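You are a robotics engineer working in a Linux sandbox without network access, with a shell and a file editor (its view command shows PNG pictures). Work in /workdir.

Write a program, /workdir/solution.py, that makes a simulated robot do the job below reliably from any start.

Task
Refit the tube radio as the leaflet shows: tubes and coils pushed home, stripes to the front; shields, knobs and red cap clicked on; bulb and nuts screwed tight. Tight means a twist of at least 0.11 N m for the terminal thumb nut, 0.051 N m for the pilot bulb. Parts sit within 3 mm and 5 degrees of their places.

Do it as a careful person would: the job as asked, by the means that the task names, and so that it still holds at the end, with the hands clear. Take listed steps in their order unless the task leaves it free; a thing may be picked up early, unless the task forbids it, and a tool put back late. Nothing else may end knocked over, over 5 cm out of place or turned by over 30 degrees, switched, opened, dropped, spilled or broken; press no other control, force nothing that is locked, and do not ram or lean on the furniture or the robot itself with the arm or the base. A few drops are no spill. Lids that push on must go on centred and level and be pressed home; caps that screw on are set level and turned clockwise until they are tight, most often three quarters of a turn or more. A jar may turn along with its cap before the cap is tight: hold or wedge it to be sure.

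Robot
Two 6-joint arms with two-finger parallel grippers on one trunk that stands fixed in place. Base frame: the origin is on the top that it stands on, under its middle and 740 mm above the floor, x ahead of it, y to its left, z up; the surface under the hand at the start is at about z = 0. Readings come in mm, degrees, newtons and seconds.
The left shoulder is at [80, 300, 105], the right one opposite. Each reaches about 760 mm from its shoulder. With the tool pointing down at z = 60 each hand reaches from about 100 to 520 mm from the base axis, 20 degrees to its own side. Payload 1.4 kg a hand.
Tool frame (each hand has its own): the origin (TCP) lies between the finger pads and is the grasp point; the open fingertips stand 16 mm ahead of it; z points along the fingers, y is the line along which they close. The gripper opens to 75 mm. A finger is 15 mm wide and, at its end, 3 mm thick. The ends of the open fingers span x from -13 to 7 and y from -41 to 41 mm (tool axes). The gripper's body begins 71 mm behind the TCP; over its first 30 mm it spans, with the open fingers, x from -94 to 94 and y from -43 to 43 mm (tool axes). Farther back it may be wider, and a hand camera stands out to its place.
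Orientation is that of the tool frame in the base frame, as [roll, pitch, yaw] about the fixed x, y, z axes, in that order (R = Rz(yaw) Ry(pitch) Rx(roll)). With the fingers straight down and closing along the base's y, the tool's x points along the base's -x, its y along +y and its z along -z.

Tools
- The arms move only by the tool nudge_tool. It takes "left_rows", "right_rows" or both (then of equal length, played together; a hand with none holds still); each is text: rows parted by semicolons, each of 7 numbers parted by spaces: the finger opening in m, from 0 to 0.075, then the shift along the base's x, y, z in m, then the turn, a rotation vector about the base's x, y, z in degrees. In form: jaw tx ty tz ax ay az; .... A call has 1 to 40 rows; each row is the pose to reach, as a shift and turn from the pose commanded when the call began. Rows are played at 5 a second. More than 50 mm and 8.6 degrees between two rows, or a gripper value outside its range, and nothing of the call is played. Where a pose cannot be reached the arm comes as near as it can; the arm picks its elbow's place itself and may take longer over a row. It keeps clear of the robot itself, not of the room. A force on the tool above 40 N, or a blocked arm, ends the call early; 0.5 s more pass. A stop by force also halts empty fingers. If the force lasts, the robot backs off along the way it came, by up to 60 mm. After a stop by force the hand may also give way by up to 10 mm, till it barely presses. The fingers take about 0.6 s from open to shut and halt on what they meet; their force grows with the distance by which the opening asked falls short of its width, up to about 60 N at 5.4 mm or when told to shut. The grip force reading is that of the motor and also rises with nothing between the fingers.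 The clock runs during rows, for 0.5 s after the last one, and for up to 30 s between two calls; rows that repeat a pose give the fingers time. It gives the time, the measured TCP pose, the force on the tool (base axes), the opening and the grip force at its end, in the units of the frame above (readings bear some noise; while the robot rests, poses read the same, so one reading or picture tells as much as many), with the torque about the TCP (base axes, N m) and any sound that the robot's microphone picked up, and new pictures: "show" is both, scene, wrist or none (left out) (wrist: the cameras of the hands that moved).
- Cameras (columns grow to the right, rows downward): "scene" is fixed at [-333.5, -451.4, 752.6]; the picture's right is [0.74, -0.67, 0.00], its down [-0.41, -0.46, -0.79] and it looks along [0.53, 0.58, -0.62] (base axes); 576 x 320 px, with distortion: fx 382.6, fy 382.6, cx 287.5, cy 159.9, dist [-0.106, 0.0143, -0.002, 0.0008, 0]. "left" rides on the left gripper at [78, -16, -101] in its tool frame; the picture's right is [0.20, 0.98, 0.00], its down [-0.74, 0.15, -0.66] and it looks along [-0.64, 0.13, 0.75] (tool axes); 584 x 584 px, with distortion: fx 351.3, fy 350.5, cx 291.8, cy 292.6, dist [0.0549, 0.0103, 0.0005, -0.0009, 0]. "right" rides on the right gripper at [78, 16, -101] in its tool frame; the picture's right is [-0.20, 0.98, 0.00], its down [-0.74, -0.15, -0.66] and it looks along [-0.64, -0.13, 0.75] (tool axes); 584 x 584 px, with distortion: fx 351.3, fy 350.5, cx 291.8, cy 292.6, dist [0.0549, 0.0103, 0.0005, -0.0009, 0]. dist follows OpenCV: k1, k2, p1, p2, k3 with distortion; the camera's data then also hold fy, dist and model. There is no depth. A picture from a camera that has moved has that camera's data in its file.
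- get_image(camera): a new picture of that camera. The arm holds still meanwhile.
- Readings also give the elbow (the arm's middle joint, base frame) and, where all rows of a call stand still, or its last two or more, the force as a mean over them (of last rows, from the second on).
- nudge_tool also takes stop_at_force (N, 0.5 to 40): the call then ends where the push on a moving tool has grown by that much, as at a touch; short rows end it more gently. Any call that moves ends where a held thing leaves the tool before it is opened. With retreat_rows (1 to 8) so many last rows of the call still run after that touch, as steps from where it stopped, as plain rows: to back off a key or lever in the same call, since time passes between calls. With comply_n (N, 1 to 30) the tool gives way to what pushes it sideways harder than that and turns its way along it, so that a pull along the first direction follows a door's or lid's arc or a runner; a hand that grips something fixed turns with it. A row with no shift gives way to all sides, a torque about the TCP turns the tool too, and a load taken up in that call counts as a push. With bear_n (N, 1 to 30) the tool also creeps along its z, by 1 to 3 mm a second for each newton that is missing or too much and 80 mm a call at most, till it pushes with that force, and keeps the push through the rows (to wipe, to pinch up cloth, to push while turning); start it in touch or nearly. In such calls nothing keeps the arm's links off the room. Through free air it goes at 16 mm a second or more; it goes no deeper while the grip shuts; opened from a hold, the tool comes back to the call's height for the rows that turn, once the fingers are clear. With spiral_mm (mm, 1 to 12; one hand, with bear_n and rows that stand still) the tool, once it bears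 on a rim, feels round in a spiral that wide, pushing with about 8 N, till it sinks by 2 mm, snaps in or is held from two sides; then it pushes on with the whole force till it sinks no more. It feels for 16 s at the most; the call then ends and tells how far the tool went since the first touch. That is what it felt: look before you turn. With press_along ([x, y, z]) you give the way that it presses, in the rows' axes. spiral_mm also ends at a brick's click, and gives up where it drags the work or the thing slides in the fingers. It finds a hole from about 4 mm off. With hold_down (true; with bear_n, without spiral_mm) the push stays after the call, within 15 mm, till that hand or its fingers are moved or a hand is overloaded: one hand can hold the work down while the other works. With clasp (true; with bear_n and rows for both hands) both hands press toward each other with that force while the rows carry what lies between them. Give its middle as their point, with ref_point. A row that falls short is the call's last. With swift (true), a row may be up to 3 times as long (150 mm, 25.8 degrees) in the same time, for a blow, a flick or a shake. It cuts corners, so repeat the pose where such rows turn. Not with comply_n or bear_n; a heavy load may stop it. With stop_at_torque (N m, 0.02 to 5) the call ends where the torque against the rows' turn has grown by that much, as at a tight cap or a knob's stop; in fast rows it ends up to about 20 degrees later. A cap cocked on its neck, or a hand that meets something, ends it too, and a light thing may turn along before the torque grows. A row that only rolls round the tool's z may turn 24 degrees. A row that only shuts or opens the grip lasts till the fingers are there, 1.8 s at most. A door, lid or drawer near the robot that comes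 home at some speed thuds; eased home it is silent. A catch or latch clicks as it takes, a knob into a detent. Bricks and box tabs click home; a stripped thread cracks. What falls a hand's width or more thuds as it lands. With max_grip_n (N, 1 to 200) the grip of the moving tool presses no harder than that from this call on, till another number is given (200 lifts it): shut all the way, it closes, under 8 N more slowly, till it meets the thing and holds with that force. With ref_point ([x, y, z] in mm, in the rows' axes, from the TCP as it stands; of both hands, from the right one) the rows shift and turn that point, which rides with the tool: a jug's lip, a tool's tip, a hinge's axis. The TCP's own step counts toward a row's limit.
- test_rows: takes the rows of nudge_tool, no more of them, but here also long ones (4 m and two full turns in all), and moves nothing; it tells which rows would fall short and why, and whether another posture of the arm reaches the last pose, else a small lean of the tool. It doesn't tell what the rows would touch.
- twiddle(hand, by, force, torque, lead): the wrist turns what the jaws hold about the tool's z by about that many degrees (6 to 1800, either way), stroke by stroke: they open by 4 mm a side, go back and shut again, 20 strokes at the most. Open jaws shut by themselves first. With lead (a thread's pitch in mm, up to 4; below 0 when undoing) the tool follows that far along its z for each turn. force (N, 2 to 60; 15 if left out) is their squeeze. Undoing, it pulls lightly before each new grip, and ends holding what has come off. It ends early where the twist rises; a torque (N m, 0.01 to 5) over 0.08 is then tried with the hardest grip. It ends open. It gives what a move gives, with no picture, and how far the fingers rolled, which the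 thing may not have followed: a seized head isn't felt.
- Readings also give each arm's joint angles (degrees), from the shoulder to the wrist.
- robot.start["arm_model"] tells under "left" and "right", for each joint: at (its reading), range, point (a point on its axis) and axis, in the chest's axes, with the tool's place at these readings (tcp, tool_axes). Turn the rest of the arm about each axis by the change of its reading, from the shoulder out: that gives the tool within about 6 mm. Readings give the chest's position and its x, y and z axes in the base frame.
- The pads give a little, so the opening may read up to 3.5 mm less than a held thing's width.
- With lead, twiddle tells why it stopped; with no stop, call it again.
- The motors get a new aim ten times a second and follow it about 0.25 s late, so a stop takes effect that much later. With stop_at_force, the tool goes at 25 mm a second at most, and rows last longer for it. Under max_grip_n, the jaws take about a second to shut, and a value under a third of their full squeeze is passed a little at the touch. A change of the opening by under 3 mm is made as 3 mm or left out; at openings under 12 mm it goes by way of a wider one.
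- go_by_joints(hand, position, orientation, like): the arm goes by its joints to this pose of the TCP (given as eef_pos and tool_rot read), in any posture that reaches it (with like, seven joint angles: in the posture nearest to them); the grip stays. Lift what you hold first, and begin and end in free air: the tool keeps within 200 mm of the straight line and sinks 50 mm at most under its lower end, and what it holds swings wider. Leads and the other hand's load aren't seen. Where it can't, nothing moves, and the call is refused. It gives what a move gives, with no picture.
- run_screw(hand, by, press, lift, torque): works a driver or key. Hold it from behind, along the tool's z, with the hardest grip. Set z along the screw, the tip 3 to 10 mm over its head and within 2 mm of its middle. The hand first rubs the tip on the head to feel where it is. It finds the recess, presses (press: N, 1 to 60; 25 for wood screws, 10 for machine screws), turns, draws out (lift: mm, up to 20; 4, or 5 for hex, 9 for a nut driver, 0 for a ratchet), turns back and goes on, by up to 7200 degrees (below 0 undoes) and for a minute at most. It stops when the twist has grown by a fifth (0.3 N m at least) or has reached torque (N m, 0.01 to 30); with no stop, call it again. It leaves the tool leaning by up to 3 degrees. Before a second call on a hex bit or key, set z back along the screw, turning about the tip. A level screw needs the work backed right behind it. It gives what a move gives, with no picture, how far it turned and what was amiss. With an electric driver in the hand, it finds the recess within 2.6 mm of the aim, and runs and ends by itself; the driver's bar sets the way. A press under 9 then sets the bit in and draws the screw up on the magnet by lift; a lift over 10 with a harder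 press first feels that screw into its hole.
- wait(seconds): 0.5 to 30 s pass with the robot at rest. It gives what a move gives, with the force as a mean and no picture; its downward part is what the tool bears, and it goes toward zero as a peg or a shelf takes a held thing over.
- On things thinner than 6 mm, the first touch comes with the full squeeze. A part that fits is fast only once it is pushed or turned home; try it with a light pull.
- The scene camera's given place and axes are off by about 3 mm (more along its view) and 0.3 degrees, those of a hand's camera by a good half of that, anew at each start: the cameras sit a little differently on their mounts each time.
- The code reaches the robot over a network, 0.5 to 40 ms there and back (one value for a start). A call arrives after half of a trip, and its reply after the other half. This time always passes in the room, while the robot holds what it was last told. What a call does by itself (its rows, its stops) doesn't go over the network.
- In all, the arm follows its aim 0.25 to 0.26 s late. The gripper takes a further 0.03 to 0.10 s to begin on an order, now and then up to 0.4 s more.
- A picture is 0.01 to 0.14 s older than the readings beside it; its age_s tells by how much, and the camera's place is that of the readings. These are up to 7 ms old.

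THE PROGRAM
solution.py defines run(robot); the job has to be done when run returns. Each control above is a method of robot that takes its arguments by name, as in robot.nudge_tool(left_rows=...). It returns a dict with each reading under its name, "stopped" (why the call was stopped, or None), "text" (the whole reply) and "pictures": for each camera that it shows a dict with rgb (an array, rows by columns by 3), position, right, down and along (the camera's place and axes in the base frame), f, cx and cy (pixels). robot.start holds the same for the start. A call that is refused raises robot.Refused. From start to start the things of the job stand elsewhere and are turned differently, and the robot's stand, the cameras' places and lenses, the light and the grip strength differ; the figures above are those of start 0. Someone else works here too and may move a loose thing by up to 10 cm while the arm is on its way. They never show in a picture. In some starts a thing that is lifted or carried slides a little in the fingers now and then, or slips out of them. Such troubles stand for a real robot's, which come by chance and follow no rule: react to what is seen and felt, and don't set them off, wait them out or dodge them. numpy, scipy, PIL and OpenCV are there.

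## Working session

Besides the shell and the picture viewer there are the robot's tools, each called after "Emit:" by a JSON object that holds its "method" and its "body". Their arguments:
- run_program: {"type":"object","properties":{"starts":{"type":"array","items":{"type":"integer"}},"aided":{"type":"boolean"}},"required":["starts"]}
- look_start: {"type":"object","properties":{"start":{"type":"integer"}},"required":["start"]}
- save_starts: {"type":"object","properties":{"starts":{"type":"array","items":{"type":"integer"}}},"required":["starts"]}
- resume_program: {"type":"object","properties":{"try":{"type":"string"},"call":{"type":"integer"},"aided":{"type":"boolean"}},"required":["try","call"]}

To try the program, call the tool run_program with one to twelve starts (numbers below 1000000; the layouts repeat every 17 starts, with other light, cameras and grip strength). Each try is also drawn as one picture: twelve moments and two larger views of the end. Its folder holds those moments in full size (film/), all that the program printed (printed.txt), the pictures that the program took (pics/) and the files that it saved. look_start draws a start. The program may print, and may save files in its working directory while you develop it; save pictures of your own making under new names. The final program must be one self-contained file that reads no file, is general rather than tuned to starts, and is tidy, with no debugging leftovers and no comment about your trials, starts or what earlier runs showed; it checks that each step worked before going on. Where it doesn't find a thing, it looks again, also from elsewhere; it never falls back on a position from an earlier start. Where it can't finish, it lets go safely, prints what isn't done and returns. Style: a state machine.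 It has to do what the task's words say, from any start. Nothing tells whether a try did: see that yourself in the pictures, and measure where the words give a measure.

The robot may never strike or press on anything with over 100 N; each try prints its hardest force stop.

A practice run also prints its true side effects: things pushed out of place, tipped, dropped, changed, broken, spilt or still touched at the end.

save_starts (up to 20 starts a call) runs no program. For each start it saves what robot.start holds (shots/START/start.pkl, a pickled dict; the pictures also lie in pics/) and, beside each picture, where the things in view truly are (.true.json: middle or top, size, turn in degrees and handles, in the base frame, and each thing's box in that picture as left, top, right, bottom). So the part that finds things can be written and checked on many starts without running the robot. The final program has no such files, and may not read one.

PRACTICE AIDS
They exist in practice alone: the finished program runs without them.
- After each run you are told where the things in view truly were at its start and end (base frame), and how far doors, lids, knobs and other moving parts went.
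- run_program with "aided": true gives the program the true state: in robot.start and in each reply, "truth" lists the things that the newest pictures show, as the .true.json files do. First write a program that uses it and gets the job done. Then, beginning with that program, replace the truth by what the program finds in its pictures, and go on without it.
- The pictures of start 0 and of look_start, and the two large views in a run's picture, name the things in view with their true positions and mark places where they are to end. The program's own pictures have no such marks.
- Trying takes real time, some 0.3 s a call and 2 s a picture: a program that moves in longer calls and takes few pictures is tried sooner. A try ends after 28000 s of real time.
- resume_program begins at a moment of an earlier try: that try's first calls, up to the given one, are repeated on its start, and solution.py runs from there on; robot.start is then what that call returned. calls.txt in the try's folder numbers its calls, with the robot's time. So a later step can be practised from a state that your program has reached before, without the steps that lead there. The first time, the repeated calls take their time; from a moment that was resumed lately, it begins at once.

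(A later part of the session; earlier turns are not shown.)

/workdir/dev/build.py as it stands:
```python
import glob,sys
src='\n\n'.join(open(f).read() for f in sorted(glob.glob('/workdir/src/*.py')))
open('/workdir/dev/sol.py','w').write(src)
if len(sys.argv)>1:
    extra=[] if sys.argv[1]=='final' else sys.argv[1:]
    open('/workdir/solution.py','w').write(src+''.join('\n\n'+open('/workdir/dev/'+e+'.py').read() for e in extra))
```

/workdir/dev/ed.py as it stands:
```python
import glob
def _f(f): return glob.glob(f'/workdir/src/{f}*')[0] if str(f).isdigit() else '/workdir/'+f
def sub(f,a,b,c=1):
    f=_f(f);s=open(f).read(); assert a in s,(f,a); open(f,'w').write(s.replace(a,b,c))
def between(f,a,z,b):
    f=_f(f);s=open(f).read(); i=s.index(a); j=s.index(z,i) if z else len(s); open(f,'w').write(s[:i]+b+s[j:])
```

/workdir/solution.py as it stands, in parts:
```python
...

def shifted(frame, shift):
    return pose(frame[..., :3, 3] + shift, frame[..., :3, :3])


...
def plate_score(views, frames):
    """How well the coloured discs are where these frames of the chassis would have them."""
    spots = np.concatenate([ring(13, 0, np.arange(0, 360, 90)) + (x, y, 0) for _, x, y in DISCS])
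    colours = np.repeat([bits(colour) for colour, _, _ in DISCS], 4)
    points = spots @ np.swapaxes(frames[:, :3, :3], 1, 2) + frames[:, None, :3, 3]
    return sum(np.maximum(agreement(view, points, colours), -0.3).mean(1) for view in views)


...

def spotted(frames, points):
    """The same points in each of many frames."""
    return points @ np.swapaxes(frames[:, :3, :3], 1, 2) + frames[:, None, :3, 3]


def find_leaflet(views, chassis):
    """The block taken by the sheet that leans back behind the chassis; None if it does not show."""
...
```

```bash
cd /workdir; cat src/70_planning.py
```

```text
# ---------------------------------------------------------------------------------- planning
# A hold is the pose of the tool in a part's frame. Costs are tables over arm, spin about the
# part's axis and hold; they are infinite where the hand cannot be.

PITCHES = np.r_[-150:-90:20, -90:-60:15, -60:61:6, 75:91:15, 110:171:20]
SIDE_PITCHES = np.r_[-120:-59:12, 60:121:12]
FOOT_PITCHES = np.r_[-150:-129:5, 130:151:5]
RAKES = np.array([rot(2, turn) @ rot(0, slant) @ rot(1, pitch) @ FINGERS_DOWN for turn in range(0, 360, 15)
                  for slant in range(-30, 31, 15) for pitch in range(-50, 51, 25)])
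STRETCHED = -28.0  # the elbow's angle from which little reach is left
REGRIP = 7.0  # the cost of setting a part down and taking it anew


@lru_cache(None)
def holds(kind):
    """All holds, and the cost of their grips; the dear ones only serve to free a part."""
    grips = [(*grip, PITCHES, rank / 4) for rank, grip in enumerate(kind.grips)]
    grips += [(height, 4, SIDE_PITCHES, REGRIP) for height in kind.side_grips]
    grips += [(kind.height - 11, 9, FOOT_PITCHES, 0.5)] * bool(kind.squat)
    tools = [pose(height * UP, rot(1, -pitches) @ FINGERS_DOWN) @ pose(-depth * UP)
             for height, depth, pitches, _ in grips]
    costs = [np.full(len(pitches), cost) for *_, pitches, cost in grips]
    return SPINS[:, None] @ np.concatenate(tools), np.concatenate(costs)


def hovering(tool, top):
    """The tool lifted till its fingers are clear of a part's top."""
    return shifted(tool, np.maximum(top - tool[..., 2, 3] + 30, 32)[..., None] * UP)


def shortfall(value, wanted, scale):
    return (np.maximum(wanted - value, 0) / scale) ** 2


def access_costs(arm, tools, top, opening, blocks, slack=0.0):
    """The cost of coming straight down to each tool pose; slack eases what counts as too tight."""
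    spheres = hand_spheres(arm.hand, round(opening))
    height = (tools[..., 2, :3] @ spheres[:, :3].T - spheres[:, 3]).min(-1) + tools[..., 2, 3]
    slant = np.abs(tools[..., 2, 1])
    costs = np.where((height + slack > 0.5) & (slant < 0.45 + slack), shortfall(height, 3, 2) + 25 * slant ** 2, np.inf)
    for stage in (hovering(tools, top), tools):
        open_ = np.isfinite(costs)
        joints = arm.model.joints(stage[open_])
        margin, room = joint_room(joints), np.full((len(joints), 3), -np.inf)
        reached = margin > max(2 - slack, 0)
        room[reached] = arm.room(joints[reached], blocks, opening)
        gap, leeway, _ = room.T
        unease = shortfall(margin, 12, 7) + shortfall(gap, 11, 4) + shortfall(leeway, 20, 7)
        unease += shortfall(joints[:, 2], STRETCHED, 9)
        costs[open_] += np.where((gap + slack > 1.5) & (leeway + slack > -12), unease, np.inf)
    return costs


def fastening_costs(arm, kind, home, hold):
    """Screws need the tool in line; a push needs a stiff posture, and a stripe must show."""
    if kind.twist:
        return np.where(angle_between(hold[..., :3, 2], -UP) < 5, 0, np.inf)
    lever = length((hold @ (-44, 0, -200, 1))[..., :2])
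    costs = (lever / 70) ** 2 + (np.nan_to_num(flex(arm.hand, home @ hold, home[:3, 3])) / 0.2) ** 2
    blind = np.abs(heading(-hold @ (78, 0, -101, 1)))
    return costs + bool(kind.stripe) * shortfall(-blind, -25, 14)


@dataclass
class Move:
    cost: float
    arm: Arm
    hold: np.ndarray
    opening: float  # 0 for a shove
    goal: np.ndarray
    to_socket: bool


class Planner:
    """Finds the next move of a part: to its socket, or to a place where a new grip helps.

    Its frames are the part's present one, the socket and any free places; each has a table.
    """
    # For parts in tight spots: slack, turn of the hand from square, added opening, cost.
    SQUEEZES = ((2, 0, -4, 4), (4, 0, -7, 12), *((1, sign * turn, turn * 0.6, 3 + turn / 8)
                                                 for turn in (14, 28, 42) for sign in (-1, 1)))

    def __init__(self, bench, part, home, shunned, regrip):
        """shunned: tool poses at which something went wrong."""
        self.bench, self.part, self.kind = bench, part, part.kind
        self.shunned, self.regrip = shunned, regrip
        self.holds, self.grip_costs = holds(self.kind)
        self.blocks = {arm: bench.blocks(arm, part) for arm in bench.arms}
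        self.fastening = np.array([fastening_costs(arm, self.kind, home, self.holds) for arm in bench.arms])
        self.frames = [part.frame, home]
        self.tables = [self.costs(part.frame), self.costs(home, self.kind.rise)]
        self.squeezes = np.zeros((*self.fastening.shape, 4))
        if not (self.kind.pins or part.step):
            self.fastening = np.minimum(self.fastening, REGRIP + np.min(self.costs(home) + self.fastening))
        if self.kind.squat:  # held steeply, it shows too little of its face
            self.fastening += shortfall(45, angle_between(self.holds[..., :3, 2], -UP), 8)
        self.fastening[..., self.grip_costs >= REGRIP] = np.inf

    def tools(self, frame, turn=0.0):
        tools = frame @ self.holds
        return pose(tools[..., :3, 3], rot(2, turn) @ tools[..., :3, :3])

    def costs(self, frame, rise=0.0, squeeze=(0, 0, 0, 0)):
        slack, turn, wider, extra = squeeze
        top, tools = self.kind.extent(frame)[1] + rise, self.tools(frame, turn)
        extra = extra + self.grip_costs
        for tool in self.shunned:
            alike = np.sum(tools[..., :3, :3] * tool[:3, :3], (-1, -2)) > 2.8
            extra = extra + 5 * alike * (length(tools[..., :3, 3] - tool[:3, 3]) < 50)
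        opening = min(self.kind.opening + wider, 75)
        if turn:
            fingers = moved_spheres(tools, hand_spheres('left', round(opening)))
            extra = np.where(clearance(fingers, [self.part.block()]) > 2, extra, np.inf)
        return np.array([access_costs(arm, tools, top, opening, blocks, slack) + extra
                         for arm, blocks in self.blocks.items()], np.float32)

    def add_squeezes(self):
        for squeeze in self.SQUEEZES:
            if self.part.lying or not squeeze[1]:
                costs = self.costs(self.part.frame, 0, squeeze)
                self.squeezes[costs < self.tables[0]] = squeeze
                self.tables[0] = np.minimum(self.tables[0], costs)

    def add_stations(self):
        """Free places on the table, each with the ways in which the part may be set down there.
        A squat part may be let go at a slant; it tips the rest of the way."""
        spots = np.mgrid[80:520:20, -640:641:20, 25:26].reshape(3, -1).T.astype(float)
        room = np.minimum(gaps_at(spots, self.bench.blocks(None, self.part), 100.0),
                          gaps_at(spots, stand_blocks() + self.bench.walls, 200.0) - 30)
        reach = [length((spots - shoulder)[:, :2]) for shoulder in SHOULDER.values()]
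        awkward = [np.abs(distance - 330) / 8 for distance in (*reach, np.max(reach, 0))]
        upright, lying, _ = self.kind.rests
        rests = [upright] if self.kind is not BULB else []
        if self.part.frame[2, 2] < -0.7 and self.kind.squat:
            lying = self.kind.resting(102)
        if self.part.frame[2, 2] < 0.7:
            rests += list(SPINS[::4] @ lying) + list(SPINS[::4] @ self.kind.resting(22)) * bool(self.kind.squat)
        for unease in awkward * 3:
            best = np.argmax(room - unease - 1000 * (room < self.kind.height / 2 + 15))
            if room[best] >= self.kind.height / 2 + 15:
                self.frames += [pose(spots[best] * [1, 1, 0]) @ rest for rest in rests]
                self.tables += [self.costs(frame) + shortfall(room[best], 100, 50)
                                for frame in self.frames[len(self.tables):]]
                room[length(spots - spots[best]) < 110] = 0

    def turns(self, costs):
        """The costs for each turn of a striped part about its axis; others need only the best."""
        if self.kind.stripe:
            return np.array([np.roll(costs, -turn, 1) for turn in range(len(SPINS))])
        return costs.min(1, keepdims=True)[None]

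    def look_ahead(self):
        """For each hold: the least cost to the end, and the frame and turn to go to first."""
        ahead = self.fastening if self.part.step else self.turns(self.tables[1] + self.fastening)[0]
        target, turn = np.full(ahead.shape, int(not self.part.step)), np.zeros(ahead.shape, int)
        for index in list(range(2, len(self.frames))) * 3:
            there = self.turns(self.tables[index])
            through = there + self.regrip + (there + ahead).min((1, 2, 3), keepdims=True)
            least = through.min(0)
            better = least < ahead
            target[better], turn[better], ahead[better] = index, through[:, better].argmin(0), least[better]
        return [np.broadcast_to(table, self.fastening.shape) for table in (ahead, target, turn)]

    def cheapest(self, ahead, target, turn):
        """The least cost to the end, and the table entries at which its first move begins and ends."""
        total = self.tables[0] + ahead
        arm, spin, hold = best = np.unravel_index(np.argmin(total), total.shape)
        if self.kind.stripe or self.part.step:
            spin = (spin + turn[best]) % len(SPINS)
        else:
            spin = np.argmin(self.tables[target[best]][arm, :, hold])
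        return total.min(), (0, *best), (target[best], arm, spin, hold)

    def hand_at(self, entry):
        """The arm, tool pose and opening that a table entry stands for."""
        _, turn, wider, _ = self.squeezes[entry[1:]] * (entry[0] == 0)
        tool = self.tools(self.frames[entry[0]], turn)[entry[2:]]
        return self.bench.arms[entry[1]], tool, min(self.kind.opening + wider, 75)

    def objection(self, entry):
        """The added cost if the robot would not take the hand there, close by, or push from there."""
        (arm, tool, opening), frame = self.hand_at(entry), self.frames[entry[0]]
        hover = hovering(tool, self.kind.extent(frame)[1] + self.kind.rise * (entry[0] == 1))
        push = -25 * UP * bool(entry[0] == 1 or self.part.step) * (not self.kind.twist)
        self.bench.park(self.bench.other(arm))
        around = ring(np.tile((2, 5), 4), 0, np.arange(0, 360, 45))
        aims = [arm.aim_for(near) for near in (hover, tool, *shifted(tool, around))]
        refused = arm.would_refuse([*aims, arm.aim_for(tool, push, frame[:3, 3])], opening)
        return np.inf if refused[:2].any() else refused[2:] @ ((8, 3) * 4 + (6,))

    def next_move(self):
        """The first move of the cheapest way to the socket; None if there is no way."""
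        if self.cramped() and (move := self.rake()):
            return move
        good = np.min(self.tables[1] + self.fastening) + self.regrip * (1 + (self.kind is BULB))
        resorts = [self.add_squeezes] + [self.add_stations] * (not self.part.step)
        objections, outlook = {}, self.look_ahead()
        while len(objections) < 400:
            cost, first, last = self.cheapest(*outlook)
            if resorts and not cost < good:
                resorts.pop(0)()
                outlook = self.look_ahead()
            elif not np.isfinite(cost):
                break
            elif first in objections and last in objections:
                arm, tool, opening = self.hand_at(first)
                goal = self.frames[last[0]] @ SPINS[last[2] - first[2]]
                return Move(cost, arm, inverse(self.part.frame) @ tool, opening, goal, last[0] < 2)
            else:
                entry = last if first in objections else first
                objections[entry] = self.objection(entry)
                self.tables[entry[0]][entry[1:]] += objections[entry]
                if entry[0] and objections[entry]:
                    outlook = self.look_ahead()
        return self.part.lying and self.kind.length < 72 and self.end_to_end(outlook[0]) or self.rake()

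    def end_to_end(self, ahead):
        """A short part is taken by its ends and laid on a free place."""
        kind, start, moves = self.kind, self.part.frame, []
        top, opening = kind.extent(start)[1], min(kind.length + 9, 75)
        depths = pose(np.outer((min(kind.radius - 18, -3), -10), UP))
        ends = SPINS[:, None] @ pose(kind.middle, rot(0, np.array([-90, 90]))) @ depths[:, None, None]
        ends = ends.reshape(-1, 4, 4)
        goals = self.frames @ max(SPINS, key=lambda spin: (kind.rests[1] @ spin)[2, :3] @ start[2, :3])
        onward = [[np.min(self.turns(table) + ahead) if index > 1 else np.inf]
                  for index, table in enumerate(self.tables)]
        for arm, blocks in self.blocks.items():
            costs = access_costs(arm, goals[:, None] @ ends, top, opening, blocks) + onward
            costs += access_costs(arm, start @ ends, top, opening, blocks, 3)
            moves += [Move(cost.min(), arm, hold, opening, goals[np.argmin(cost)], False)
                      for hold, cost in zip(ends, costs.T) if np.isfinite(cost.min())]
        return self.first_allowed(moves)

    def cramped(self):
        """Whether the part lies close to something, and the hand has failed there."""
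        room = clearance(moved_spheres(self.part.frame, self.kind.spheres()), self.bench.blocks(None, self.part))
        return room < 15 and any(length(tool[:3, 3] - self.part.middle) < 35 for tool in self.shunned)

    def escapes(self):
        """Free shifts over the table that give the part more room or easier reach, with their gains."""
        ways = ring(np.arange(0, 81, 5), 0, np.arange(0, 360, 15)[:, None] + heading(self.part.frame[:3, 2]))
        spheres = moved_spheres(pose(ways) @ self.part.frame, self.kind.spheres())
        room = clearance(spheres, self.bench.blocks(None, self.part) + table_walls(self.bench.table, -20), 40.0)
        reach = np.min([length((self.part.middle + ways - shoulder)[..., :2]) for shoulder in SHOULDER.values()], 0)
        ease = room - np.maximum(np.abs(reach - 340) - 160, 0) / 3 - length(ways) / 6
        gains = (ease - ease[0, 0]) * np.logical_and.accumulate(room > min(room[0, 0], 3) - 0.5, 1)
        return [(way[np.argmax(gain)], gain.max()) for way, gain in zip(ways, gains) if gain.max() > 2]

    def rake(self):
        """Shut fingers come down as far behind a low part as they can, and shove or roll it free."""
        part, top, moves = self.part, self.kind.extent(self.part.frame)[1], []
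        tips = hand_spheres('left', 0)[hand_spheres('left', 0)[:, 2] > -20]
        escapes = self.escapes() if (part.lying or self.kind.squat) and not part.step else []
        for (way, gain), behind in itertools.product(escapes, np.radians([100, 65, 45, 25, 5])):
            side = np.cos(behind) * UP - np.sin(behind) * unit(way)
            tools = pose(part.middle + 70 * side, RAKES) @ pose(-15 * UP)
            for _ in range(5):
                gaps = clearance(moved_spheres(tools, tips), [part.block()], 70.0)
                tools = shifted(tools, np.outer(2 - 3.5 * side[2] - gaps, side))
            unsure = max(side[2], 0) * (8 + 30 * (unit(way) @ part.frame[:3, 2]) ** 2)
            for arm, blocks in self.blocks.items():
                costs = np.full(len(tools), unsure - gain / 2)
                for share in (0, 1, 0.6, 0.3):
                    free = np.isfinite(costs)
                    costs[free] += access_costs(arm, shifted(tools[free], share * way), top, 0, blocks, 1) / 3
                moves += [Move(costs[i], arm, inverse(part.frame) @ tools[i], 0, shifted(part.frame, way), False)
                          for i in np.argsort(costs)[:2] if np.isfinite(costs[i])]
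        return self.first_allowed(moves)

    def first_allowed(self, moves):
        """The cheapest of these moves for which the robot would take the hand to the part."""
        top = self.kind.extent(self.part.frame)[1]
        for move in sorted(moves, key=lambda move: move.cost):
            arm, tool = move.arm, self.part.frame @ move.hold
            self.bench.park(self.bench.other(arm))
            if not arm.would_refuse([arm.aim_for(near) for near in (hovering(tool, top), tool)], move.opening).any():
                return move
        return None
```

```bash
cd /workdir/dev; cat > e54.py <<'EOF'
from ed import *
sub(44,'''def spotted(frames, points):
    """The same points in each of many frames."""
    return points @ np.swapaxes(frames[:, :3, :3], 1, 2) + frames[:, None, :3, 3]


''','')
sub(10,'''def shifted(frame, shift):''','''def spotted(frames, points):
    """The same points in each of many frames."""
    return points @ np.swapaxes(frames[:, :3, :3], 1, 2) + frames[:, None, :3, 3]


def shifted(frame, shift):''')
sub(42,'''    points = spots @ np.swapaxes(frames[:, :3, :3], 1, 2) + frames[:, None, :3, 3]
''','''    points = spotted(frames, spots)
''')
EOF
python e54.py; python build.py final; cd ..; awk 'length>120' solution.py; wc -l solution.py; grep -nE "open\(|pickle|truth|import os|start ?[0-9]|trial|debug|TODO" solution.py; python -m pyflakes solution.py 2>&1 | head; python - <<'EOF'
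import ast,re,collections
s=open('/workdir/solution.py').read(); t=ast.parse(s)
words=collections.Counter(re.findall(r'[A-Za-z_]\w*',s))
for n in ast.walk(t):
    names=[]
    if isinstance(n,(ast.FunctionDef,ast.ClassDef)): names=[n.name]
    if isinstance(n,ast.Name) and isinstance(n.ctx,ast.Store): names=[n.id]
    if isinstance(n,ast.Attribute) and isinstance(n.ctx,ast.Store): names=[n.attr]
    if isinstance(n,ast.alias): names=[n.asname or n.name]
    for x in names:
        if words[x]<2: print('unused',x,n.lineno)
for f in ast.walk(t):
    if isinstance(f,ast.FunctionDef):
        st={n.id for n in ast.walk(f) if isinstance(n,ast.Name) and isinstance(n.ctx,ast.Store)}|{a.arg for a in f.args.args}
        ld={n.id for n in ast.walk(f) if isinstance(n,ast.Name) and isinstance(n.ctx,ast.Load)}
        u=st-ld-{'_','self'}
        if u: print(f.name,u)
import solution
EOF
rm -rf __pycache__; cp solution.py dev/final_053.py; cp -r src dev/src_053
```

```text
2508 solution.py
1448:    def in_the_open(self, arm, joints):
1465:            joints, eyes = only((joints, eyes), self.in_the_open(arm, joints))
1528:        joints = joints[self.in_the_open(arm, joints)][:300]
python3.13: No module named pyflakes
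unused __post_init__ 367
unused choose 2323
unused fasten 2434
unused recover 2473
unused finish 2493
```

Emit:
{"method": "run_program", "body": {"starts": [221,222,223,224,225,226,227,228,229,230,231,232]}}

```text
start 221: the program ran to its end; ended at 2239 s after 2678 calls; force stops 0; side effects: none; picture: runs/053_start221/film.png
truly, at the start (base frame, mm): terminal thumb nut middle [93.0, 448.0, 7.0], turned -171.0 degrees; terminal thumb nut middle [416.0, 471.0, 7.0], turned -54.0 degrees; pilot bulb middle [412.0, -244.0, 8.0], turned -96.0 degrees; red bulb cap middle [462.0, -179.0, 14.0], turned -116.0 degrees; large knob middle [98.0, 82.0, 10.0], turned 169.0 degrees; small knob middle [261.0, -80.0, 10.0], turned 44.0 degrees; red coil middle [360.0, -46.0, 41.0], turned -102.0 degrees; yellow coil middle [347.0, -105.0, 41.0], turned -102.0 degrees; blue coil middle [373.0, 12.0, 41.0], turned -102.0 degrees; slim tube middle [327.0, 654.0, 50.0], turned -65.0 degrees; slim tube middle [357.0, 591.0, 50.0], turned -65.0 degrees; tube shield middle [159.0, -67.0, 20.0], turned -108.0 degrees; power tube middle [376.0, 716.0, 62.0], turned -65.0 degrees; power tube middle [435.0, 589.0, 62.0], turned -65.0 degrees; rectifier tube middle [405.0, 653.0, 63.0], turned -65.0 degrees; radio chassis middle [325.0, 260.0, 53.0], turned -90.0 degrees
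truly, at the end (base frame, mm): terminal thumb nut middle [257.0, 412.0, 63.0], turned 119.0 degrees; terminal thumb nut middle [257.0, 362.0, 63.0], turned -154.0 degrees; large knob middle [257.0, 236.0, 63.0], turned -131.0 degrees; small knob middle [257.0, 302.0, 63.0], turned -176.0 degrees; red coil middle [323.0, 400.0, 71.0], turned -90.0 degrees; yellow coil middle [323.0, 260.0, 71.0], turned -89.0 degrees; blue coil middle [323.0, 120.0, 71.0], turned -90.0 degrees; tube shield middle [323.0, 190.0, 91.0], turned 51.0 degrees; tube shield middle [323.0, 330.0, 91.0], turned -169.0 degrees; power tube middle [392.0, 390.0, 92.0], turned -90.0 degrees; power tube middle [392.0, 315.0, 92.0], turned -90.0 degrees; rectifier tube middle [392.0, 235.0, 93.0], turned -90.0 degrees; tube holder middle [374.0, 638.0, 10.0], turned -65.0 degrees; radio chassis middle [325.0, 260.0, 53.0], turned -90.0 degrees; coil holder middle [355.0, -71.0, 10.0], turned -102.0 degrees; speaker middle [630.0, -300.0, 80.0], turned -102.0 degrees
The radio is refitted.

start 222: the program ran to its end; ended at 2146 s after 2523 calls; force stops 0; side effects: none; picture: runs/053_start222/film.png
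truly, at the start (base frame, mm): terminal thumb nut middle [542.0, 453.0, 7.0], turned 67.0 degrees; terminal thumb nut middle [83.0, 487.0, 7.0], turned -76.0 degrees; pilot bulb middle [235.0, -122.0, 8.0], turned 73.0 degrees; red bulb cap middle [344.0, -388.0, 14.0], turned 7.0 degrees; small knob middle [131.0, -220.0, 10.0], turned 20.0 degrees; small knob middle [282.0, -182.0, 10.0], turned 164.0 degrees; red coil middle [359.0, -177.0, 41.0], turned -91.0 degrees; yellow coil middle [480.0, -286.0, 17.0], turned -89.0 degrees; blue coil middle [360.0, -117.0, 41.0], turned -91.0 degrees; slim tube middle [279.0, 474.0, 50.0], turned -97.0 degrees; slim tube middle [270.0, 405.0, 50.0], turned -97.0 degrees; tube shield middle [99.0, -10.0, 20.0], turned 110.0 degrees; tube shield middle [104.0, 129.0, 20.0], turned -37.0 degrees; power tube middle [352.0, 501.0, 62.0], turned -97.0 degrees; power tube middle [336.0, 362.0, 62.0], turned -97.0 degrees; rectifier tube middle [344.0, 431.0, 63.0], turned -97.0 degrees
truly, at the end (base frame, mm): terminal thumb nut middle [207.0, 262.0, 63.0], turned -64.0 degrees; terminal thumb nut middle [207.0, 212.0, 63.0], turned 79.0 degrees; small knob middle [207.0, 22.0, 63.0], turned 171.0 degrees; large knob middle [207.0, 86.0, 63.0], turned -114.0 degrees; small knob middle [207.0, 152.0, 63.0], turned 94.0 degrees; red coil middle [273.0, 250.0, 71.0], turned -90.0 degrees; yellow coil middle [273.0, 110.0, 71.0], turned -90.0 degrees; slim tube middle [273.0, 180.0, 80.0], turned -90.0 degrees; tube shield middle [273.0, 180.0, 91.0], turned -139.0 degrees; tube shield middle [273.0, 40.0, 91.0], turned 126.0 degrees; power tube middle [341.0, 240.0, 92.0], turned -90.0 degrees; power tube middle [341.0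, 165.0, 92.0], turned -90.0 degrees; rectifier tube middle [342.0, 85.0, 93.0], turned -90.0 degrees; tube holder middle [309.0, 436.0, 10.0], turned -97.0 degrees; coil holder middle [359.0, -202.0, 10.0], turned -91.0 degrees
The radio is refitted.

start 223: the program ran to its end; ended at 2074 s after 2506 calls; force stops 0; side effects: none; picture: runs/053_start223/film.png
truly, at the start (base frame, mm): terminal thumb nut middle [477.0, 236.0, 7.0], turned 56.0 degrees; terminal thumb nut middle [389.0, 397.0, 7.0], turned 157.0 degrees; pilot bulb middle [238.0, -128.0, 8.0], turned 66.0 degrees; small knob middle [486.0, -13.0, 10.0], turned -76.0 degrees; large knob middle [165.0, 292.0, 10.0], turned 95.0 degrees; small knob middle [450.0, -372.0, 10.0], turned -17.0 degrees; red coil middle [415.0, -150.0, 41.0], turned -90.0 degrees; yellow coil middle [492.0, -253.0, 17.0], turned -90.0 degrees; blue coil middle [415.0, -90.0, 41.0], turned -90.0 degrees; slim tube middle [242.0, 449.0, 50.0], turned -79.0 degrees; tube shield middle [303.0, -204.0, 20.0], turned -55.0 degrees; tube shield middle [331.0, -97.0, 20.0], turned 133.0 degrees; power tube middle [317.0, 428.0, 62.0], turned -79.0 degrees; rectifier tube middle [304.0, 496.0, 63.0], turned -79.0 degrees; coil holder middle [415.0, -175.0, 10.0], turned -90.0 degrees; radio chassis middle [325.0, 160.0, 53.0], turned -90.0 degrees
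truly, at the end (base frame, mm): terminal thumb nut middle [257.0, 312.0, 63.0], turned 147.0 degrees; terminal thumb nut middle [257.0, 262.0, 63.0], turned 147.0 degrees; small knob middle [257.0, 202.0, 63.0], turned 54.0 degrees; large knob middle [257.0, 136.0, 63.0], turned 65.0 degrees; small knob middle [257.0, 72.0, 63.0], turned 104.0 degrees; red coil middle [323.0, 300.0, 71.0], turned -91.0 degrees; yellow coil middle [323.0, 160.0, 71.0], turned -89.0 degrees; blue coil middle [323.0, 20.0, 71.0], turned -91.0 degrees; tube shield middle [323.0, 230.0, 91.0], turned -99.0 degrees; tube shield middle [323.0, 90.0, 91.0], turned -172.0 degrees; power tube middle [391.0, 290.0, 92.0], turned -90.0 degrees; power tube middle [391.0, 215.0, 92.0], turned -90.0 degrees; rectifier tube middle [392.0, 135.0, 93.0], turned -90.0 degrees; tube holder middle [269.0, 490.0, 10.0], turned -79.0 degrees; coil holder middle [415.0, -175.0, 10.0], turned -90.0 degrees; radio chassis middle [325.0, 160.0, 53.0], turned -90.0 degrees
Looking from elsewhere, as there is no free way for the arm.
PICK: the fingers do not get round the large knob.
The radio is refitted.

start 224: the program ran to its end; ended at 2240 s after 2559 calls; force stops 0; side effects: none; picture: runs/053_start224/film.png
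truly, at the start (base frame, mm): terminal thumb nut middle [386.0, 469.0, 7.0], turned -74.0 degrees; terminal thumb nut middle [223.0, 423.0, 7.0], turned -162.0 degrees; red bulb cap middle [125.0, -34.0, 14.0], turned 8.0 degrees; small knob middle [257.0, -518.0, 10.0], turned 48.0 degrees; large knob middle [268.0, -431.0, 10.0], turned -162.0 degrees; small knob middle [272.0, -275.0, 10.0], turned 0.0 degrees; red coil middle [380.0, -327.0, 41.0], turned -93.0 degrees; yellow coil middle [376.0, -387.0, 41.0], turned -93.0 degrees; blue coil middle [383.0, -267.0, 41.0], turned -93.0 degrees; slim tube middle [390.0, 306.0, 50.0], turned -88.0 degrees; slim tube middle [393.0, 236.0, 50.0], turned -88.0 degrees; tube shield middle [529.0, -436.0, 20.0], turned -133.0 degrees; tube shield middle [162.0, -195.0, 20.0], turned 95.0 degrees; power tube middle [459.0, 344.0, 62.0], turned -88.0 degrees; power tube middle [465.0, 204.0, 62.0], turned -88.0 degrees; rectifier tube middle [462.0, 274.0, 63.0], turned -88.0 degrees
truly, at the end (base frame, mm): terminal thumb nut middle [257.0, 62.0, 63.0], turned 151.0 degrees; red bulb cap middle [257.0, -188.0, 70.0], turned 110.0 degrees; small knob middle [257.0, -128.0, 63.0], turned 49.0 degrees; large knob middle [257.0, -64.0, 63.0], turned -162.0 degrees; small knob middle [257.0, 2.0, 63.0], turned 0.0 degrees; red coil middle [323.0, 100.0, 71.0], turned -90.0 degrees; yellow coil middle [323.0, -40.0, 71.0], turned -90.0 degrees; blue coil middle [323.0, -180.0, 71.0], turned -90.0 degrees; tube shield middle [323.0, -110.0, 91.0], turned -162.0 degrees; tube shield middle [323.0, 30.0, 91.0], turned 163.0 degrees; power tube middle [391.0, 90.0, 92.0], turned -90.0 degrees; power tube middle [391.0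, 15.0, 92.0], turned -90.0 degrees; rectifier tube middle [391.0, -65.0, 94.0], turned -90.0 degrees; coil holder middle [378.0, -352.0, 10.0], turned -93.0 degrees; tube holder middle [426.0, 273.0, 10.0], turned -88.0 degrees
The radio is refitted.

start 225: the program ran to its end; ended at 2435 s after 2860 calls; force stops 0; side effects: none; picture: runs/053_start225/film.png
truly, at the start (base frame, mm): terminal thumb nut middle [476.0, 214.0, 7.0], turned -30.0 degrees; pilot bulb middle [227.0, -436.0, 8.0], turned -150.0 degrees; red bulb cap middle [421.0, -600.0, 14.0], turned -2.0 degrees; small knob middle [296.0, -460.0, 10.0], turned 44.0 degrees; large knob middle [476.0, -171.0, 10.0], turned 106.0 degrees; yellow coil middle [377.0, -430.0, 41.0], turned -90.0 degrees; slim tube middle [319.0, 341.0, 50.0], turned -120.0 degrees; slim tube middle [284.0, 281.0, 50.0], turned -120.0 degrees; tube shield middle [481.0, -282.0, 20.0], turned 96.0 degrees; tube shield middle [189.0, -363.0, 20.0], turned 41.0 degrees; power tube middle [397.0, 336.0, 62.0], turned -120.0 degrees; power tube middle [326.0, 215.0, 62.0], turned -120.0 degrees; rectifier tube middle [362.0, 276.0, 63.0], turned -120.0 degrees; tube holder middle [332.0, 294.0, 10.0], turned -120.0 degrees; coil holder middle [377.0, -395.0, 10.0], turned -90.0 degrees; pen middle [616.0, 545.0, 75.0], turned 29.0 degrees
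truly, at the end (base frame, mm): terminal thumb nut middle [257.0, 112.0, 63.0], turned 150.0 degrees; red bulb cap middle [257.0, -188.0, 70.0], turned -150.0 degrees; red coil middle [323.0, 100.0, 71.0], turned -90.0 degrees; yellow coil middle [323.0, -40.0, 71.0], turned -90.0 degrees; tube shield middle [323.0, 30.0, 91.0], turned 111.0 degrees; tube shield middle [323.0, -110.0, 91.0], turned 100.0 degrees; power tube middle [392.0, 90.0, 92.0], turned -90.0 degrees; power tube middle [392.0, 14.0, 92.0], turned -90.0 degrees; rectifier tube middle [392.0, -65.0, 93.0], turned -90.0 degrees; coil holder middle [377.0, -395.0, 10.0], turned -90.0 degrees; tube holder middle [332.0, 294.0, 10.0], turned -120.0 degrees
INSERT: the tube shield does not go into its place.
RECOVER: the pose is out of reach.
RECOVER: the pose is out of reach.
The tube shield is not where it was.
The radio is refitted.

start 226: the program ran to its end; ended at 2192 s after 2595 calls; force stops 0; side effects: none; picture: runs/053_start226/film.png
truly, at the start (base frame, mm): terminal thumb nut middle [469.0, 424.0, 7.0], turned -109.0 degrees; terminal thumb nut middle [460.0, 318.0, 7.0], turned 124.0 degrees; red bulb cap middle [155.0, -35.0, 14.0], turned -33.0 degrees; small knob middle [420.0, -255.0, 10.0], turned -84.0 degrees; large knob middle [114.0, -108.0, 10.0], turned 9.0 degrees; small knob middle [254.0, -236.0, 10.0], turned -92.0 degrees; red coil middle [436.0, -40.0, 41.0], turned -75.0 degrees; yellow coil middle [451.0, -98.0, 41.0], turned -75.0 degrees; blue coil middle [421.0, 18.0, 41.0], turned -75.0 degrees; slim tube middle [299.0, 601.0, 50.0], turned -58.0 degrees; slim tube middle [336.0, 541.0, 50.0], turned -58.0 degrees; tube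 shield middle [485.0, 185.0, 20.0], turned -85.0 degrees; tube shield middle [284.0, -130.0, 20.0], turned 83.0 degrees; power tube middle [341.0, 667.0, 62.0], turned -58.0 degrees; power tube middle [414.0, 548.0, 62.0], turned -58.0 degrees; rectifier tube middle [377.0, 608.0, 63.0], turned -58.0 degrees
truly, at the end (base frame, mm): terminal thumb nut middle [257.0, 412.0, 63.0], turned -19.0 degrees; terminal thumb nut middle [257.0, 362.0, 63.0], turned 84.0 degrees; red bulb cap middle [257.0, 112.0, 70.0], turned -168.0 degrees; small knob middle [257.0, 172.0, 63.0], turned -12.0 degrees; large knob middle [257.0, 236.0, 63.0], turned 168.0 degrees; small knob middle [257.0, 302.0, 63.0], turned 58.0 degrees; red coil middle [323.0, 400.0, 71.0], turned -91.0 degrees; yellow coil middle [323.0, 260.0, 71.0], turned -91.0 degrees; blue coil middle [323.0, 120.0, 71.0], turned -90.0 degrees; tube shield middle [323.0, 190.0, 91.0], turned 168.0 degrees; tube shield middle [323.0, 330.0, 91.0], turned 70.0 degrees; power tube middle [392.0, 390.0, 92.0], turned -90.0 degrees; power tube middle [392.0, 315.0, 92.0], turned -90.0 degrees; rectifier tube middle [391.0, 235.0, 93.0], turned -90.0 degrees; tube holder middle [348.0, 589.0, 10.0], turned -58.0 degrees; radio chassis middle [325.0, 260.0, 53.0], turned -90.0 degrees
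Looking from elsewhere, as there is no free way for the arm.
The radio is refitted.

start 227: the program ran to its end; ended at 2271 s after 2526 calls; force stops 0; side effects: none; picture: runs/053_start227/film.png
truly, at the start (base frame, mm): terminal thumb nut middle [125.0, -2.0, 7.0], turned 57.0 degrees; terminal thumb nut middle [105.0, -86.0, 7.0], turned -3.0 degrees; red bulb cap middle [313.0, -588.0, 14.0], turned 89.0 degrees; small knob middle [262.0, -463.0, 10.0], turned -3.0 degrees; large knob middle [65.0, -484.0, 10.0], turned -91.0 degrees; small knob middle [596.0, -543.0, 10.0], turned -163.0 degrees; red coil middle [415.0, -550.0, 41.0], turned -90.0 degrees; yellow coil middle [415.0, -610.0, 41.0], turned -90.0 degrees; blue coil middle [415.0, -490.0, 41.0], turned -90.0 degrees; slim tube middle [339.0, 130.0, 50.0], turned -84.0 degrees; slim tube middle [347.0, 61.0, 50.0], turned -84.0 degrees; tube shield middle [149.0, -736.0, 20.0], turned 153.0 degrees; tube shield middle [373.0, -789.0, 20.0], turned 68.0 degrees; power tube middle [405.0, 173.0, 62.0], turned -84.0 degrees; power tube middle [420.0, 33.0, 62.0], turned -84.0 degrees; rectifier tube middle [413.0, 103.0, 63.0], turned -84.0 degrees
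truly, at the end (base frame, mm): terminal thumb nut middle [257.0, -88.0, 63.0], turned 137.0 degrees; terminal thumb nut middle [257.0, -138.0, 63.0], turned 29.0 degrees; red bulb cap middle [257.0, -388.0, 70.0], turned -162.0 degrees; small knob middle [257.0, -328.0, 63.0], turned 137.0 degrees; large knob middle [257.0, -264.0, 63.0], turned -91.0 degrees; small knob middle [257.0, -198.0, 63.0], turned -33.0 degrees; red coil middle [323.0, -100.0, 71.0], turned -91.0 degrees; yellow coil middle [323.0, -240.0, 71.0], turned -91.0 degrees; blue coil middle [323.0, -380.0, 71.0], turned -91.0 degrees; tube shield middle [323.0, -310.0, 91.0], turned -123.0 degrees; tube shield middle [323.0, -170.0, 91.0], turned 168.0 degrees; power tube middle [391.0, -110.0, 92.0], turned -90.0 degrees; power tube middle [392.0, -185.0, 92.0], turned -90.0 degrees; rectifier tube middle [391.0, -265.0, 94.0], turned -90.0 degrees; radio chassis middle [325.0, -240.0, 53.0], turned -90.0 degrees; coil holder middle [415.0, -575.0, 10.0], turned -90.0 degrees
The radio is refitted.

start 228: the program ran to its end; ended at 2212 s after 2607 calls; force stops 0; side effects: none; picture: runs/053_start228/film.png
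truly, at the start (base frame, mm): terminal thumb nut middle [228.0, 301.0, 7.0], turned 7.0 degrees; terminal thumb nut middle [147.0, 119.0, 7.0], turned -71.0 degrees; pilot bulb middle [346.0, -472.0, 8.0], turned -62.0 degrees; red bulb cap middle [475.0, -138.0, 14.0], turned 12.0 degrees; small knob middle [290.0, -473.0, 10.0], turned -33.0 degrees; large knob middle [171.0, -376.0, 10.0], turned 62.0 degrees; small knob middle [315.0, -557.0, 10.0], turned 170.0 degrees; red coil middle [465.0, -349.0, 41.0], turned -103.0 degrees; yellow coil middle [452.0, -408.0, 41.0], turned -103.0 degrees; blue coil middle [479.0, -291.0, 41.0], turned -103.0 degrees; slim tube middle [302.0, 311.0, 50.0], turned -91.0 degrees; tube shield middle [168.0, -503.0, 20.0], turned 128.0 degrees; tube shield middle [144.0, -123.0, 20.0], turned 79.0 degrees; power tube middle [373.0, 346.0, 62.0], turned -91.0 degrees; power tube middle [371.0, 206.0, 62.0], turned -91.0 degrees; rectifier tube middle [372.0, 276.0, 63.0], turned -91.0 degrees
truly, at the end (base frame, mm): terminal thumb nut middle [257.0, 62.0, 63.0], turned -50.0 degrees; red bulb cap middle [257.0, -188.0, 70.0], turned 162.0 degrees; small knob middle [257.0, -128.0, 63.0], turned -33.0 degrees; large knob middle [257.0, -64.0, 63.0], turned -168.0 degrees; small knob middle [257.0, 2.0, 63.0], turned 170.0 degrees; red coil middle [323.0, 100.0, 71.0], turned -90.0 degrees; yellow coil middle [323.0, -40.0, 71.0], turned -90.0 degrees; blue coil middle [323.0, -180.0, 71.0], turned -90.0 degrees; tube shield middle [323.0, -110.0, 91.0], turned -163.0 degrees; tube shield middle [323.0, 30.0, 91.0], turned 166.0 degrees; power tube middle [392.0, 90.0, 92.0], turned -90.0 degrees; power tube middle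 [392.0, 15.0, 92.0], turned -90.0 degrees; rectifier tube middle [391.0, -65.0, 93.0], turned -90.0 degrees; tube holder middle [337.0, 276.0, 10.0], turned -91.0 degrees; coil holder middle [460.0, -374.0, 10.0], turned -103.0 degrees
The thumb nut is not where it was.
The radio is refitted.

start 229: the program ran to its end; ended at 2437 s after 2856 calls; force stops 0; side effects: none; picture: runs/053_start229/film.png
truly, at the start (base frame, mm): terminal thumb nut middle [478.0, 248.0, 7.0], turned 165.0 degrees; terminal thumb nut middle [515.0, 435.0, 7.0], turned -120.0 degrees; pilot bulb middle [228.0, -333.0, 8.0], turned 147.0 degrees; red bulb cap middle [229.0, -175.0, 14.0], turned -43.0 degrees; small knob middle [426.0, -227.0, 10.0], turned 178.0 degrees; large knob middle [293.0, -412.0, 10.0], turned -77.0 degrees; red coil middle [324.0, -160.0, 41.0], turned -74.0 degrees; yellow coil middle [340.0, -217.0, 41.0], turned -74.0 degrees; blue coil middle [307.0, -102.0, 41.0], turned -74.0 degrees; slim tube middle [310.0, 513.0, 50.0], turned -95.0 degrees; slim tube middle [304.0, 443.0, 50.0], turned -95.0 degrees; tube shield middle [121.0, -133.0, 20.0], turned 17.0 degrees; tube shield middle [475.0, -102.0, 20.0], turned 86.0 degrees; power tube middle [383.0, 541.0, 62.0], turned -95.0 degrees; power tube middle [370.0, 402.0, 62.0], turned -95.0 degrees; rectifier tube middle [377.0, 471.0, 63.0], turned -95.0 degrees
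truly, at the end (base frame, mm): terminal thumb nut middle [257.0, 312.0, 63.0], turned 94.0 degrees; terminal thumb nut middle [257.0, 262.0, 63.0], turned 119.0 degrees; red bulb cap middle [257.0, 12.0, 70.0], turned -169.0 degrees; small knob middle [257.0, 72.0, 63.0], turned -162.0 degrees; large knob middle [257.0, 136.0, 63.0], turned -7.0 degrees; small knob middle [257.0, 202.0, 63.0], turned 82.0 degrees; red coil middle [323.0, 300.0, 71.0], turned -91.0 degrees; yellow coil middle [323.0, 160.0, 71.0], turned -89.0 degrees; blue coil middle [323.0, 20.0, 71.0], turned -90.0 degrees; tube shield middle [323.0, 90.0, 91.0], turned 9.0 degrees; tube shield middle [323.0, 230.0, 91.0], turned -102.0 degrees; power tube middle [392.0, 290.0, 92.0], turned -90.0 degrees; power tube middle [391.0, 215.0, 92.0], turned -90.0 degrees; rectifier tube middle [391.0, 135.0, 93.0], turned -90.0 degrees; tube holder middle [342.0, 475.0, 10.0], turned -95.0 degrees; coil holder middle [330.0, -184.0, 10.0], turned -74.0 degrees
PICK: the small knob does not show under the hand.
The small knob is not where it was.
The radio is refitted.

start 230: the program ran to its end; ended at 2334 s after 2813 calls; force stops 0; side effects: none; picture: runs/053_start230/film.png
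truly, at the start (base frame, mm): terminal thumb nut middle [478.0, 251.0, 7.0], turned -2.0 degrees; terminal thumb nut middle [97.0, 452.0, 7.0], turned 172.0 degrees; small knob middle [494.0, -1.0, 10.0], turned 72.0 degrees; large knob middle [267.0, -135.0, 10.0], turned 57.0 degrees; small knob middle [228.0, -52.0, 10.0], turned 35.0 degrees; red coil middle [404.0, -55.0, 41.0], turned -89.0 degrees; yellow coil middle [405.0, -115.0, 41.0], turned -89.0 degrees; blue coil middle [404.0, 5.0, 41.0], turned -89.0 degrees; slim tube middle [241.0, 634.0, 50.0], turned -81.0 degrees; slim tube middle [252.0, 565.0, 50.0], turned -81.0 degrees; tube shield middle [143.0, 35.0, 20.0], turned -28.0 degrees; tube shield middle [379.0, -269.0, 20.0], turned 30.0 degrees; power tube middle [305.0, 679.0, 62.0], turned -81.0 degrees; power tube middle [327.0, 541.0, 62.0], turned -81.0 degrees; rectifier tube middle [316.0, 610.0, 63.0], turned -81.0 degrees; radio chassis middle [325.0, 260.0, 53.0], turned -90.0 degrees
truly, at the end (base frame, mm): terminal thumb nut middle [257.0, 412.0, 63.0], turned -133.0 degrees; terminal thumb nut middle [257.0, 362.0, 63.0], turned 135.0 degrees; red bulb cap middle [257.0, 112.0, 70.0], turned -171.0 degrees; small knob middle [257.0, 302.0, 63.0], turned 41.0 degrees; large knob middle [257.0, 236.0, 63.0], turned 167.0 degrees; small knob middle [257.0, 172.0, 63.0], turned 34.0 degrees; red coil middle [323.0, 400.0, 71.0], turned -91.0 degrees; yellow coil middle [323.0, 260.0, 71.0], turned -90.0 degrees; blue coil middle [323.0, 120.0, 71.0], turned -89.0 degrees; tube shield middle [323.0, 190.0, 91.0], turned -80.0 degrees; tube shield middle [323.0, 330.0, 91.0], turned 51.0 degrees; power tube middle [392.0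, 390.0, 92.0], turned -90.0 degrees; power tube middle [391.0, 315.0, 92.0], turned -90.0 degrees; rectifier tube middle [392.0, 235.0, 94.0], turned -90.0 degrees; tube holder middle [281.0, 605.0, 10.0], turned -81.0 degrees; coil holder middle [405.0, -80.0, 10.0], turned -89.0 degrees
Looking from elsewhere, as there is no free way for the arm.
Looking from elsewhere, as there is no free way for the arm.
The radio is refitted.

start 231: the program ran to its end; ended at 2338 s after 2690 calls; force stops 0; side effects: none; picture: runs/053_start231/film.png
truly, at the start (base frame, mm): terminal thumb nut middle [474.0, 351.0, 7.0], turned 115.0 degrees; terminal thumb nut middle [128.0, 181.0, 7.0], turned -151.0 degrees; pilot bulb middle [266.0, -410.0, 8.0], turned -108.0 degrees; red bulb cap middle [283.0, -293.0, 14.0], turned -145.0 degrees; large knob middle [126.0, -219.0, 10.0], turned -19.0 degrees; small knob middle [475.0, -70.0, 10.0], turned 108.0 degrees; red coil middle [406.0, -187.0, 41.0], turned -89.0 degrees; yellow coil middle [408.0, -247.0, 41.0], turned -89.0 degrees; blue coil middle [405.0, -127.0, 41.0], turned -89.0 degrees; slim tube middle [315.0, 436.0, 50.0], turned -56.0 degrees; tube shield middle [135.0, -26.0, 20.0], turned -125.0 degrees; tube shield middle [286.0, -204.0, 20.0], turned 5.0 degrees; power tube middle [392.0, 446.0, 62.0], turned -56.0 degrees; rectifier tube middle [353.0, 504.0, 63.0], turned -56.0 degrees; coil holder middle [407.0, -212.0, 10.0], turned -89.0 degrees; radio chassis middle [325.0, 110.0, 53.0], turned -90.0 degrees
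truly, at the end (base frame, mm): terminal thumb nut middle [257.0, 262.0, 63.0], turned -154.0 degrees; terminal thumb nut middle [257.0, 212.0, 63.0], turned 172.0 degrees; small knob middle [257.0, 22.0, 63.0], turned 32.0 degrees; large knob middle [257.0, 86.0, 63.0], turned 141.0 degrees; small knob middle [257.0, 152.0, 63.0], turned 87.0 degrees; red coil middle [323.0, 250.0, 71.0], turned -90.0 degrees; yellow coil middle [323.0, 110.0, 71.0], turned -90.0 degrees; tube shield middle [323.0, 180.0, 91.0], turned 179.0 degrees; tube shield middle [323.0, 40.0, 91.0], turned 50.0 degrees; power tube middle [392.0, 165.0, 92.0], turned -90.0 degrees; power tube middle [392.0, 240.0, 92.0], turned -90.0 degrees; rectifier tube middle [392.0, 85.0, 94.0], turned -90.0 degrees; tube holder middle [324.0, 485.0, 10.0], turned -56.0 degrees; coil holder middle [407.0, -212.0, 10.0], turned -89.0 degrees
INSERT: stopped in row 6 (left hand): the held thing left the tool; the commanded pose is now the measured one.
The thumb nut is not where it was.
The radio is refitted.

start 232: the program ran to its end; ended at 2377 s after 2664 calls; force stops 0; side effects: none; picture: runs/053_start232/film.png
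truly, at the start (base frame, mm): terminal thumb nut middle [133.0, -47.0, 7.0], turned 123.0 degrees; terminal thumb nut middle [89.0, -154.0, 7.0], turned -24.0 degrees; pilot bulb middle [299.0, -654.0, 8.0], turned -120.0 degrees; red bulb cap middle [140.0, -606.0, 14.0], turned -83.0 degrees; large knob middle [415.0, -769.0, 10.0], turned -86.0 degrees; small knob middle [160.0, -764.0, 10.0], turned 129.0 degrees; red coil middle [379.0, -532.0, 41.0], turned -86.0 degrees; yellow coil middle [383.0, -592.0, 41.0], turned -86.0 degrees; blue coil middle [375.0, -472.0, 41.0], turned -86.0 degrees; slim tube middle [374.0, 135.0, 50.0], turned -115.0 degrees; slim tube middle [344.0, 72.0, 50.0], turned -115.0 degrees; tube shield middle [484.0, -675.0, 20.0], turned -110.0 degrees; tube shield middle [157.0, -512.0, 20.0], turned -103.0 degrees; power tube middle [452.0, 137.0, 62.0], turned -115.0 degrees; power tube middle [393.0, 10.0, 62.0], turned -115.0 degrees; rectifier tube middle [422.0, 74.0, 63.0], turned -115.0 degrees
truly, at the end (base frame, mm): terminal thumb nut middle [257.0, -138.0, 63.0], turned 143.0 degrees; terminal thumb nut middle [257.0, -88.0, 63.0], turned -94.0 degrees; red bulb cap middle [257.0, -388.0, 70.0], turned -124.0 degrees; small knob middle [257.0, -198.0, 63.0], turned -167.0 degrees; large knob middle [257.0, -264.0, 63.0], turned -96.0 degrees; small knob middle [257.0, -328.0, 63.0], turned -43.0 degrees; red coil middle [323.0, -100.0, 71.0], turned -91.0 degrees; yellow coil middle [323.0, -240.0, 71.0], turned -91.0 degrees; blue coil middle [323.0, -380.0, 71.0], turned -90.0 degrees; tube shield middle [323.0, -310.0, 91.0], turned -139.0 degrees; tube shield middle [323.0, -170.0, 91.0], turned -150.0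 degrees; power tube middle [392.0, -185.0, 92.0], turned -90.0 degrees; power tube middle [392.0, -110.0, 92.0], turned -90.0 degrees; rectifier tube middle [391.0, -265.0, 93.0], turned -90.0 degrees; coil holder middle [381.0, -557.0, 10.0], turned -86.0 degrees; radio chassis middle [325.0, -240.0, 53.0], turned -90.0 degrees
The thumb nut is not where it was.
The radio is refitted.
```

```bash
cd /workdir/runs/053_start225; ls; ls pics | wc -l; ls pics | tail -70 | tr '\n' ' '; head -5 calls.txt | cut -c1-300; cat printed.txt; cat ../../dev/pn.py; ls film
```

```text
calls.txt
film
film.png
pics
printed.txt
solution.py
522
592_left.json 592_left.png 605_left.json 605_left.png 622_left.json 622_left.png 634_left.json 634_left.png 639_left.json 639_left.png 644_left.json 644_left.png 651_left.json 651_left.png 659_left.json 659_left.png 667_left.json 667_left.png 673_left.json 673_left.png 677_left.json 677_left.png 714_left.json 714_left.png 731_left.json 731_left.png 745_left.json 745_left.png 764_left.json 764_left.png 778_left.json 778_left.png 792_left.json 792_left.png 805_left.json 805_left.png 825_left.json 825_left.png 838_left.json 838_left.png 852_left.json 852_left.png 865_left.json 865_left.png 884_left.json 884_left.png 897_left.json 897_left.png 905_right.json 905_right.png 910_right.json 910_right.png 917_right.json 917_right.png 925_right.json 925_right.png 933_right.json 933_right.png 938_right.json 938_right.png 942_right.json 942_right.png 957_right.json 957_right.png 977_right.json 977_right.png 983_right.json 983_right.png 991_right.json 991_right.png 1 0.1 s test_rows
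2 0.1 s test_rows
3 1.8 s nudge_tool
4 1.8 s test_rows
5 1.9 s test_rows
INSERT: the tube shield does not go into its place.
RECOVER: the pose is out of reach.
RECOVER: the pose is out of reach.
The tube shield is not where it was.
The radio is refitted.
import sys,glob
from PIL import Image,ImageDraw
run=sys.argv[1];ns=sys.argv[2].split(',');S=int(sys.argv[3]) if len(sys.argv)>3 else 360
fs=[glob.glob(f'/workdir/runs/{run.replace("_","_start")}/pics/{int(n):03d}_*.png')[0] for n in ns]
W=Image.new('RGB',(S*min(4,len(fs)),S*((len(fs)+3)//4)))
for i,f in enumerate(fs):
    im=Image.open(f).convert('RGB').resize((S,S));ImageDraw.Draw(im).text((5,S-15),f.split('/')[-1],fill='yellow');W.paste(im,(S*(i%4),S*(i//4)))
W.save('/workdir/pics/pm.png')
00_0s.png
01_52s.png
02_101s.png
03_210s.png
04_374s.png
05_578s.png
06_798s.png
07_983s.png
08_1207s.png
09_1651s.png
10_2032s.png
11_2435s.png
```

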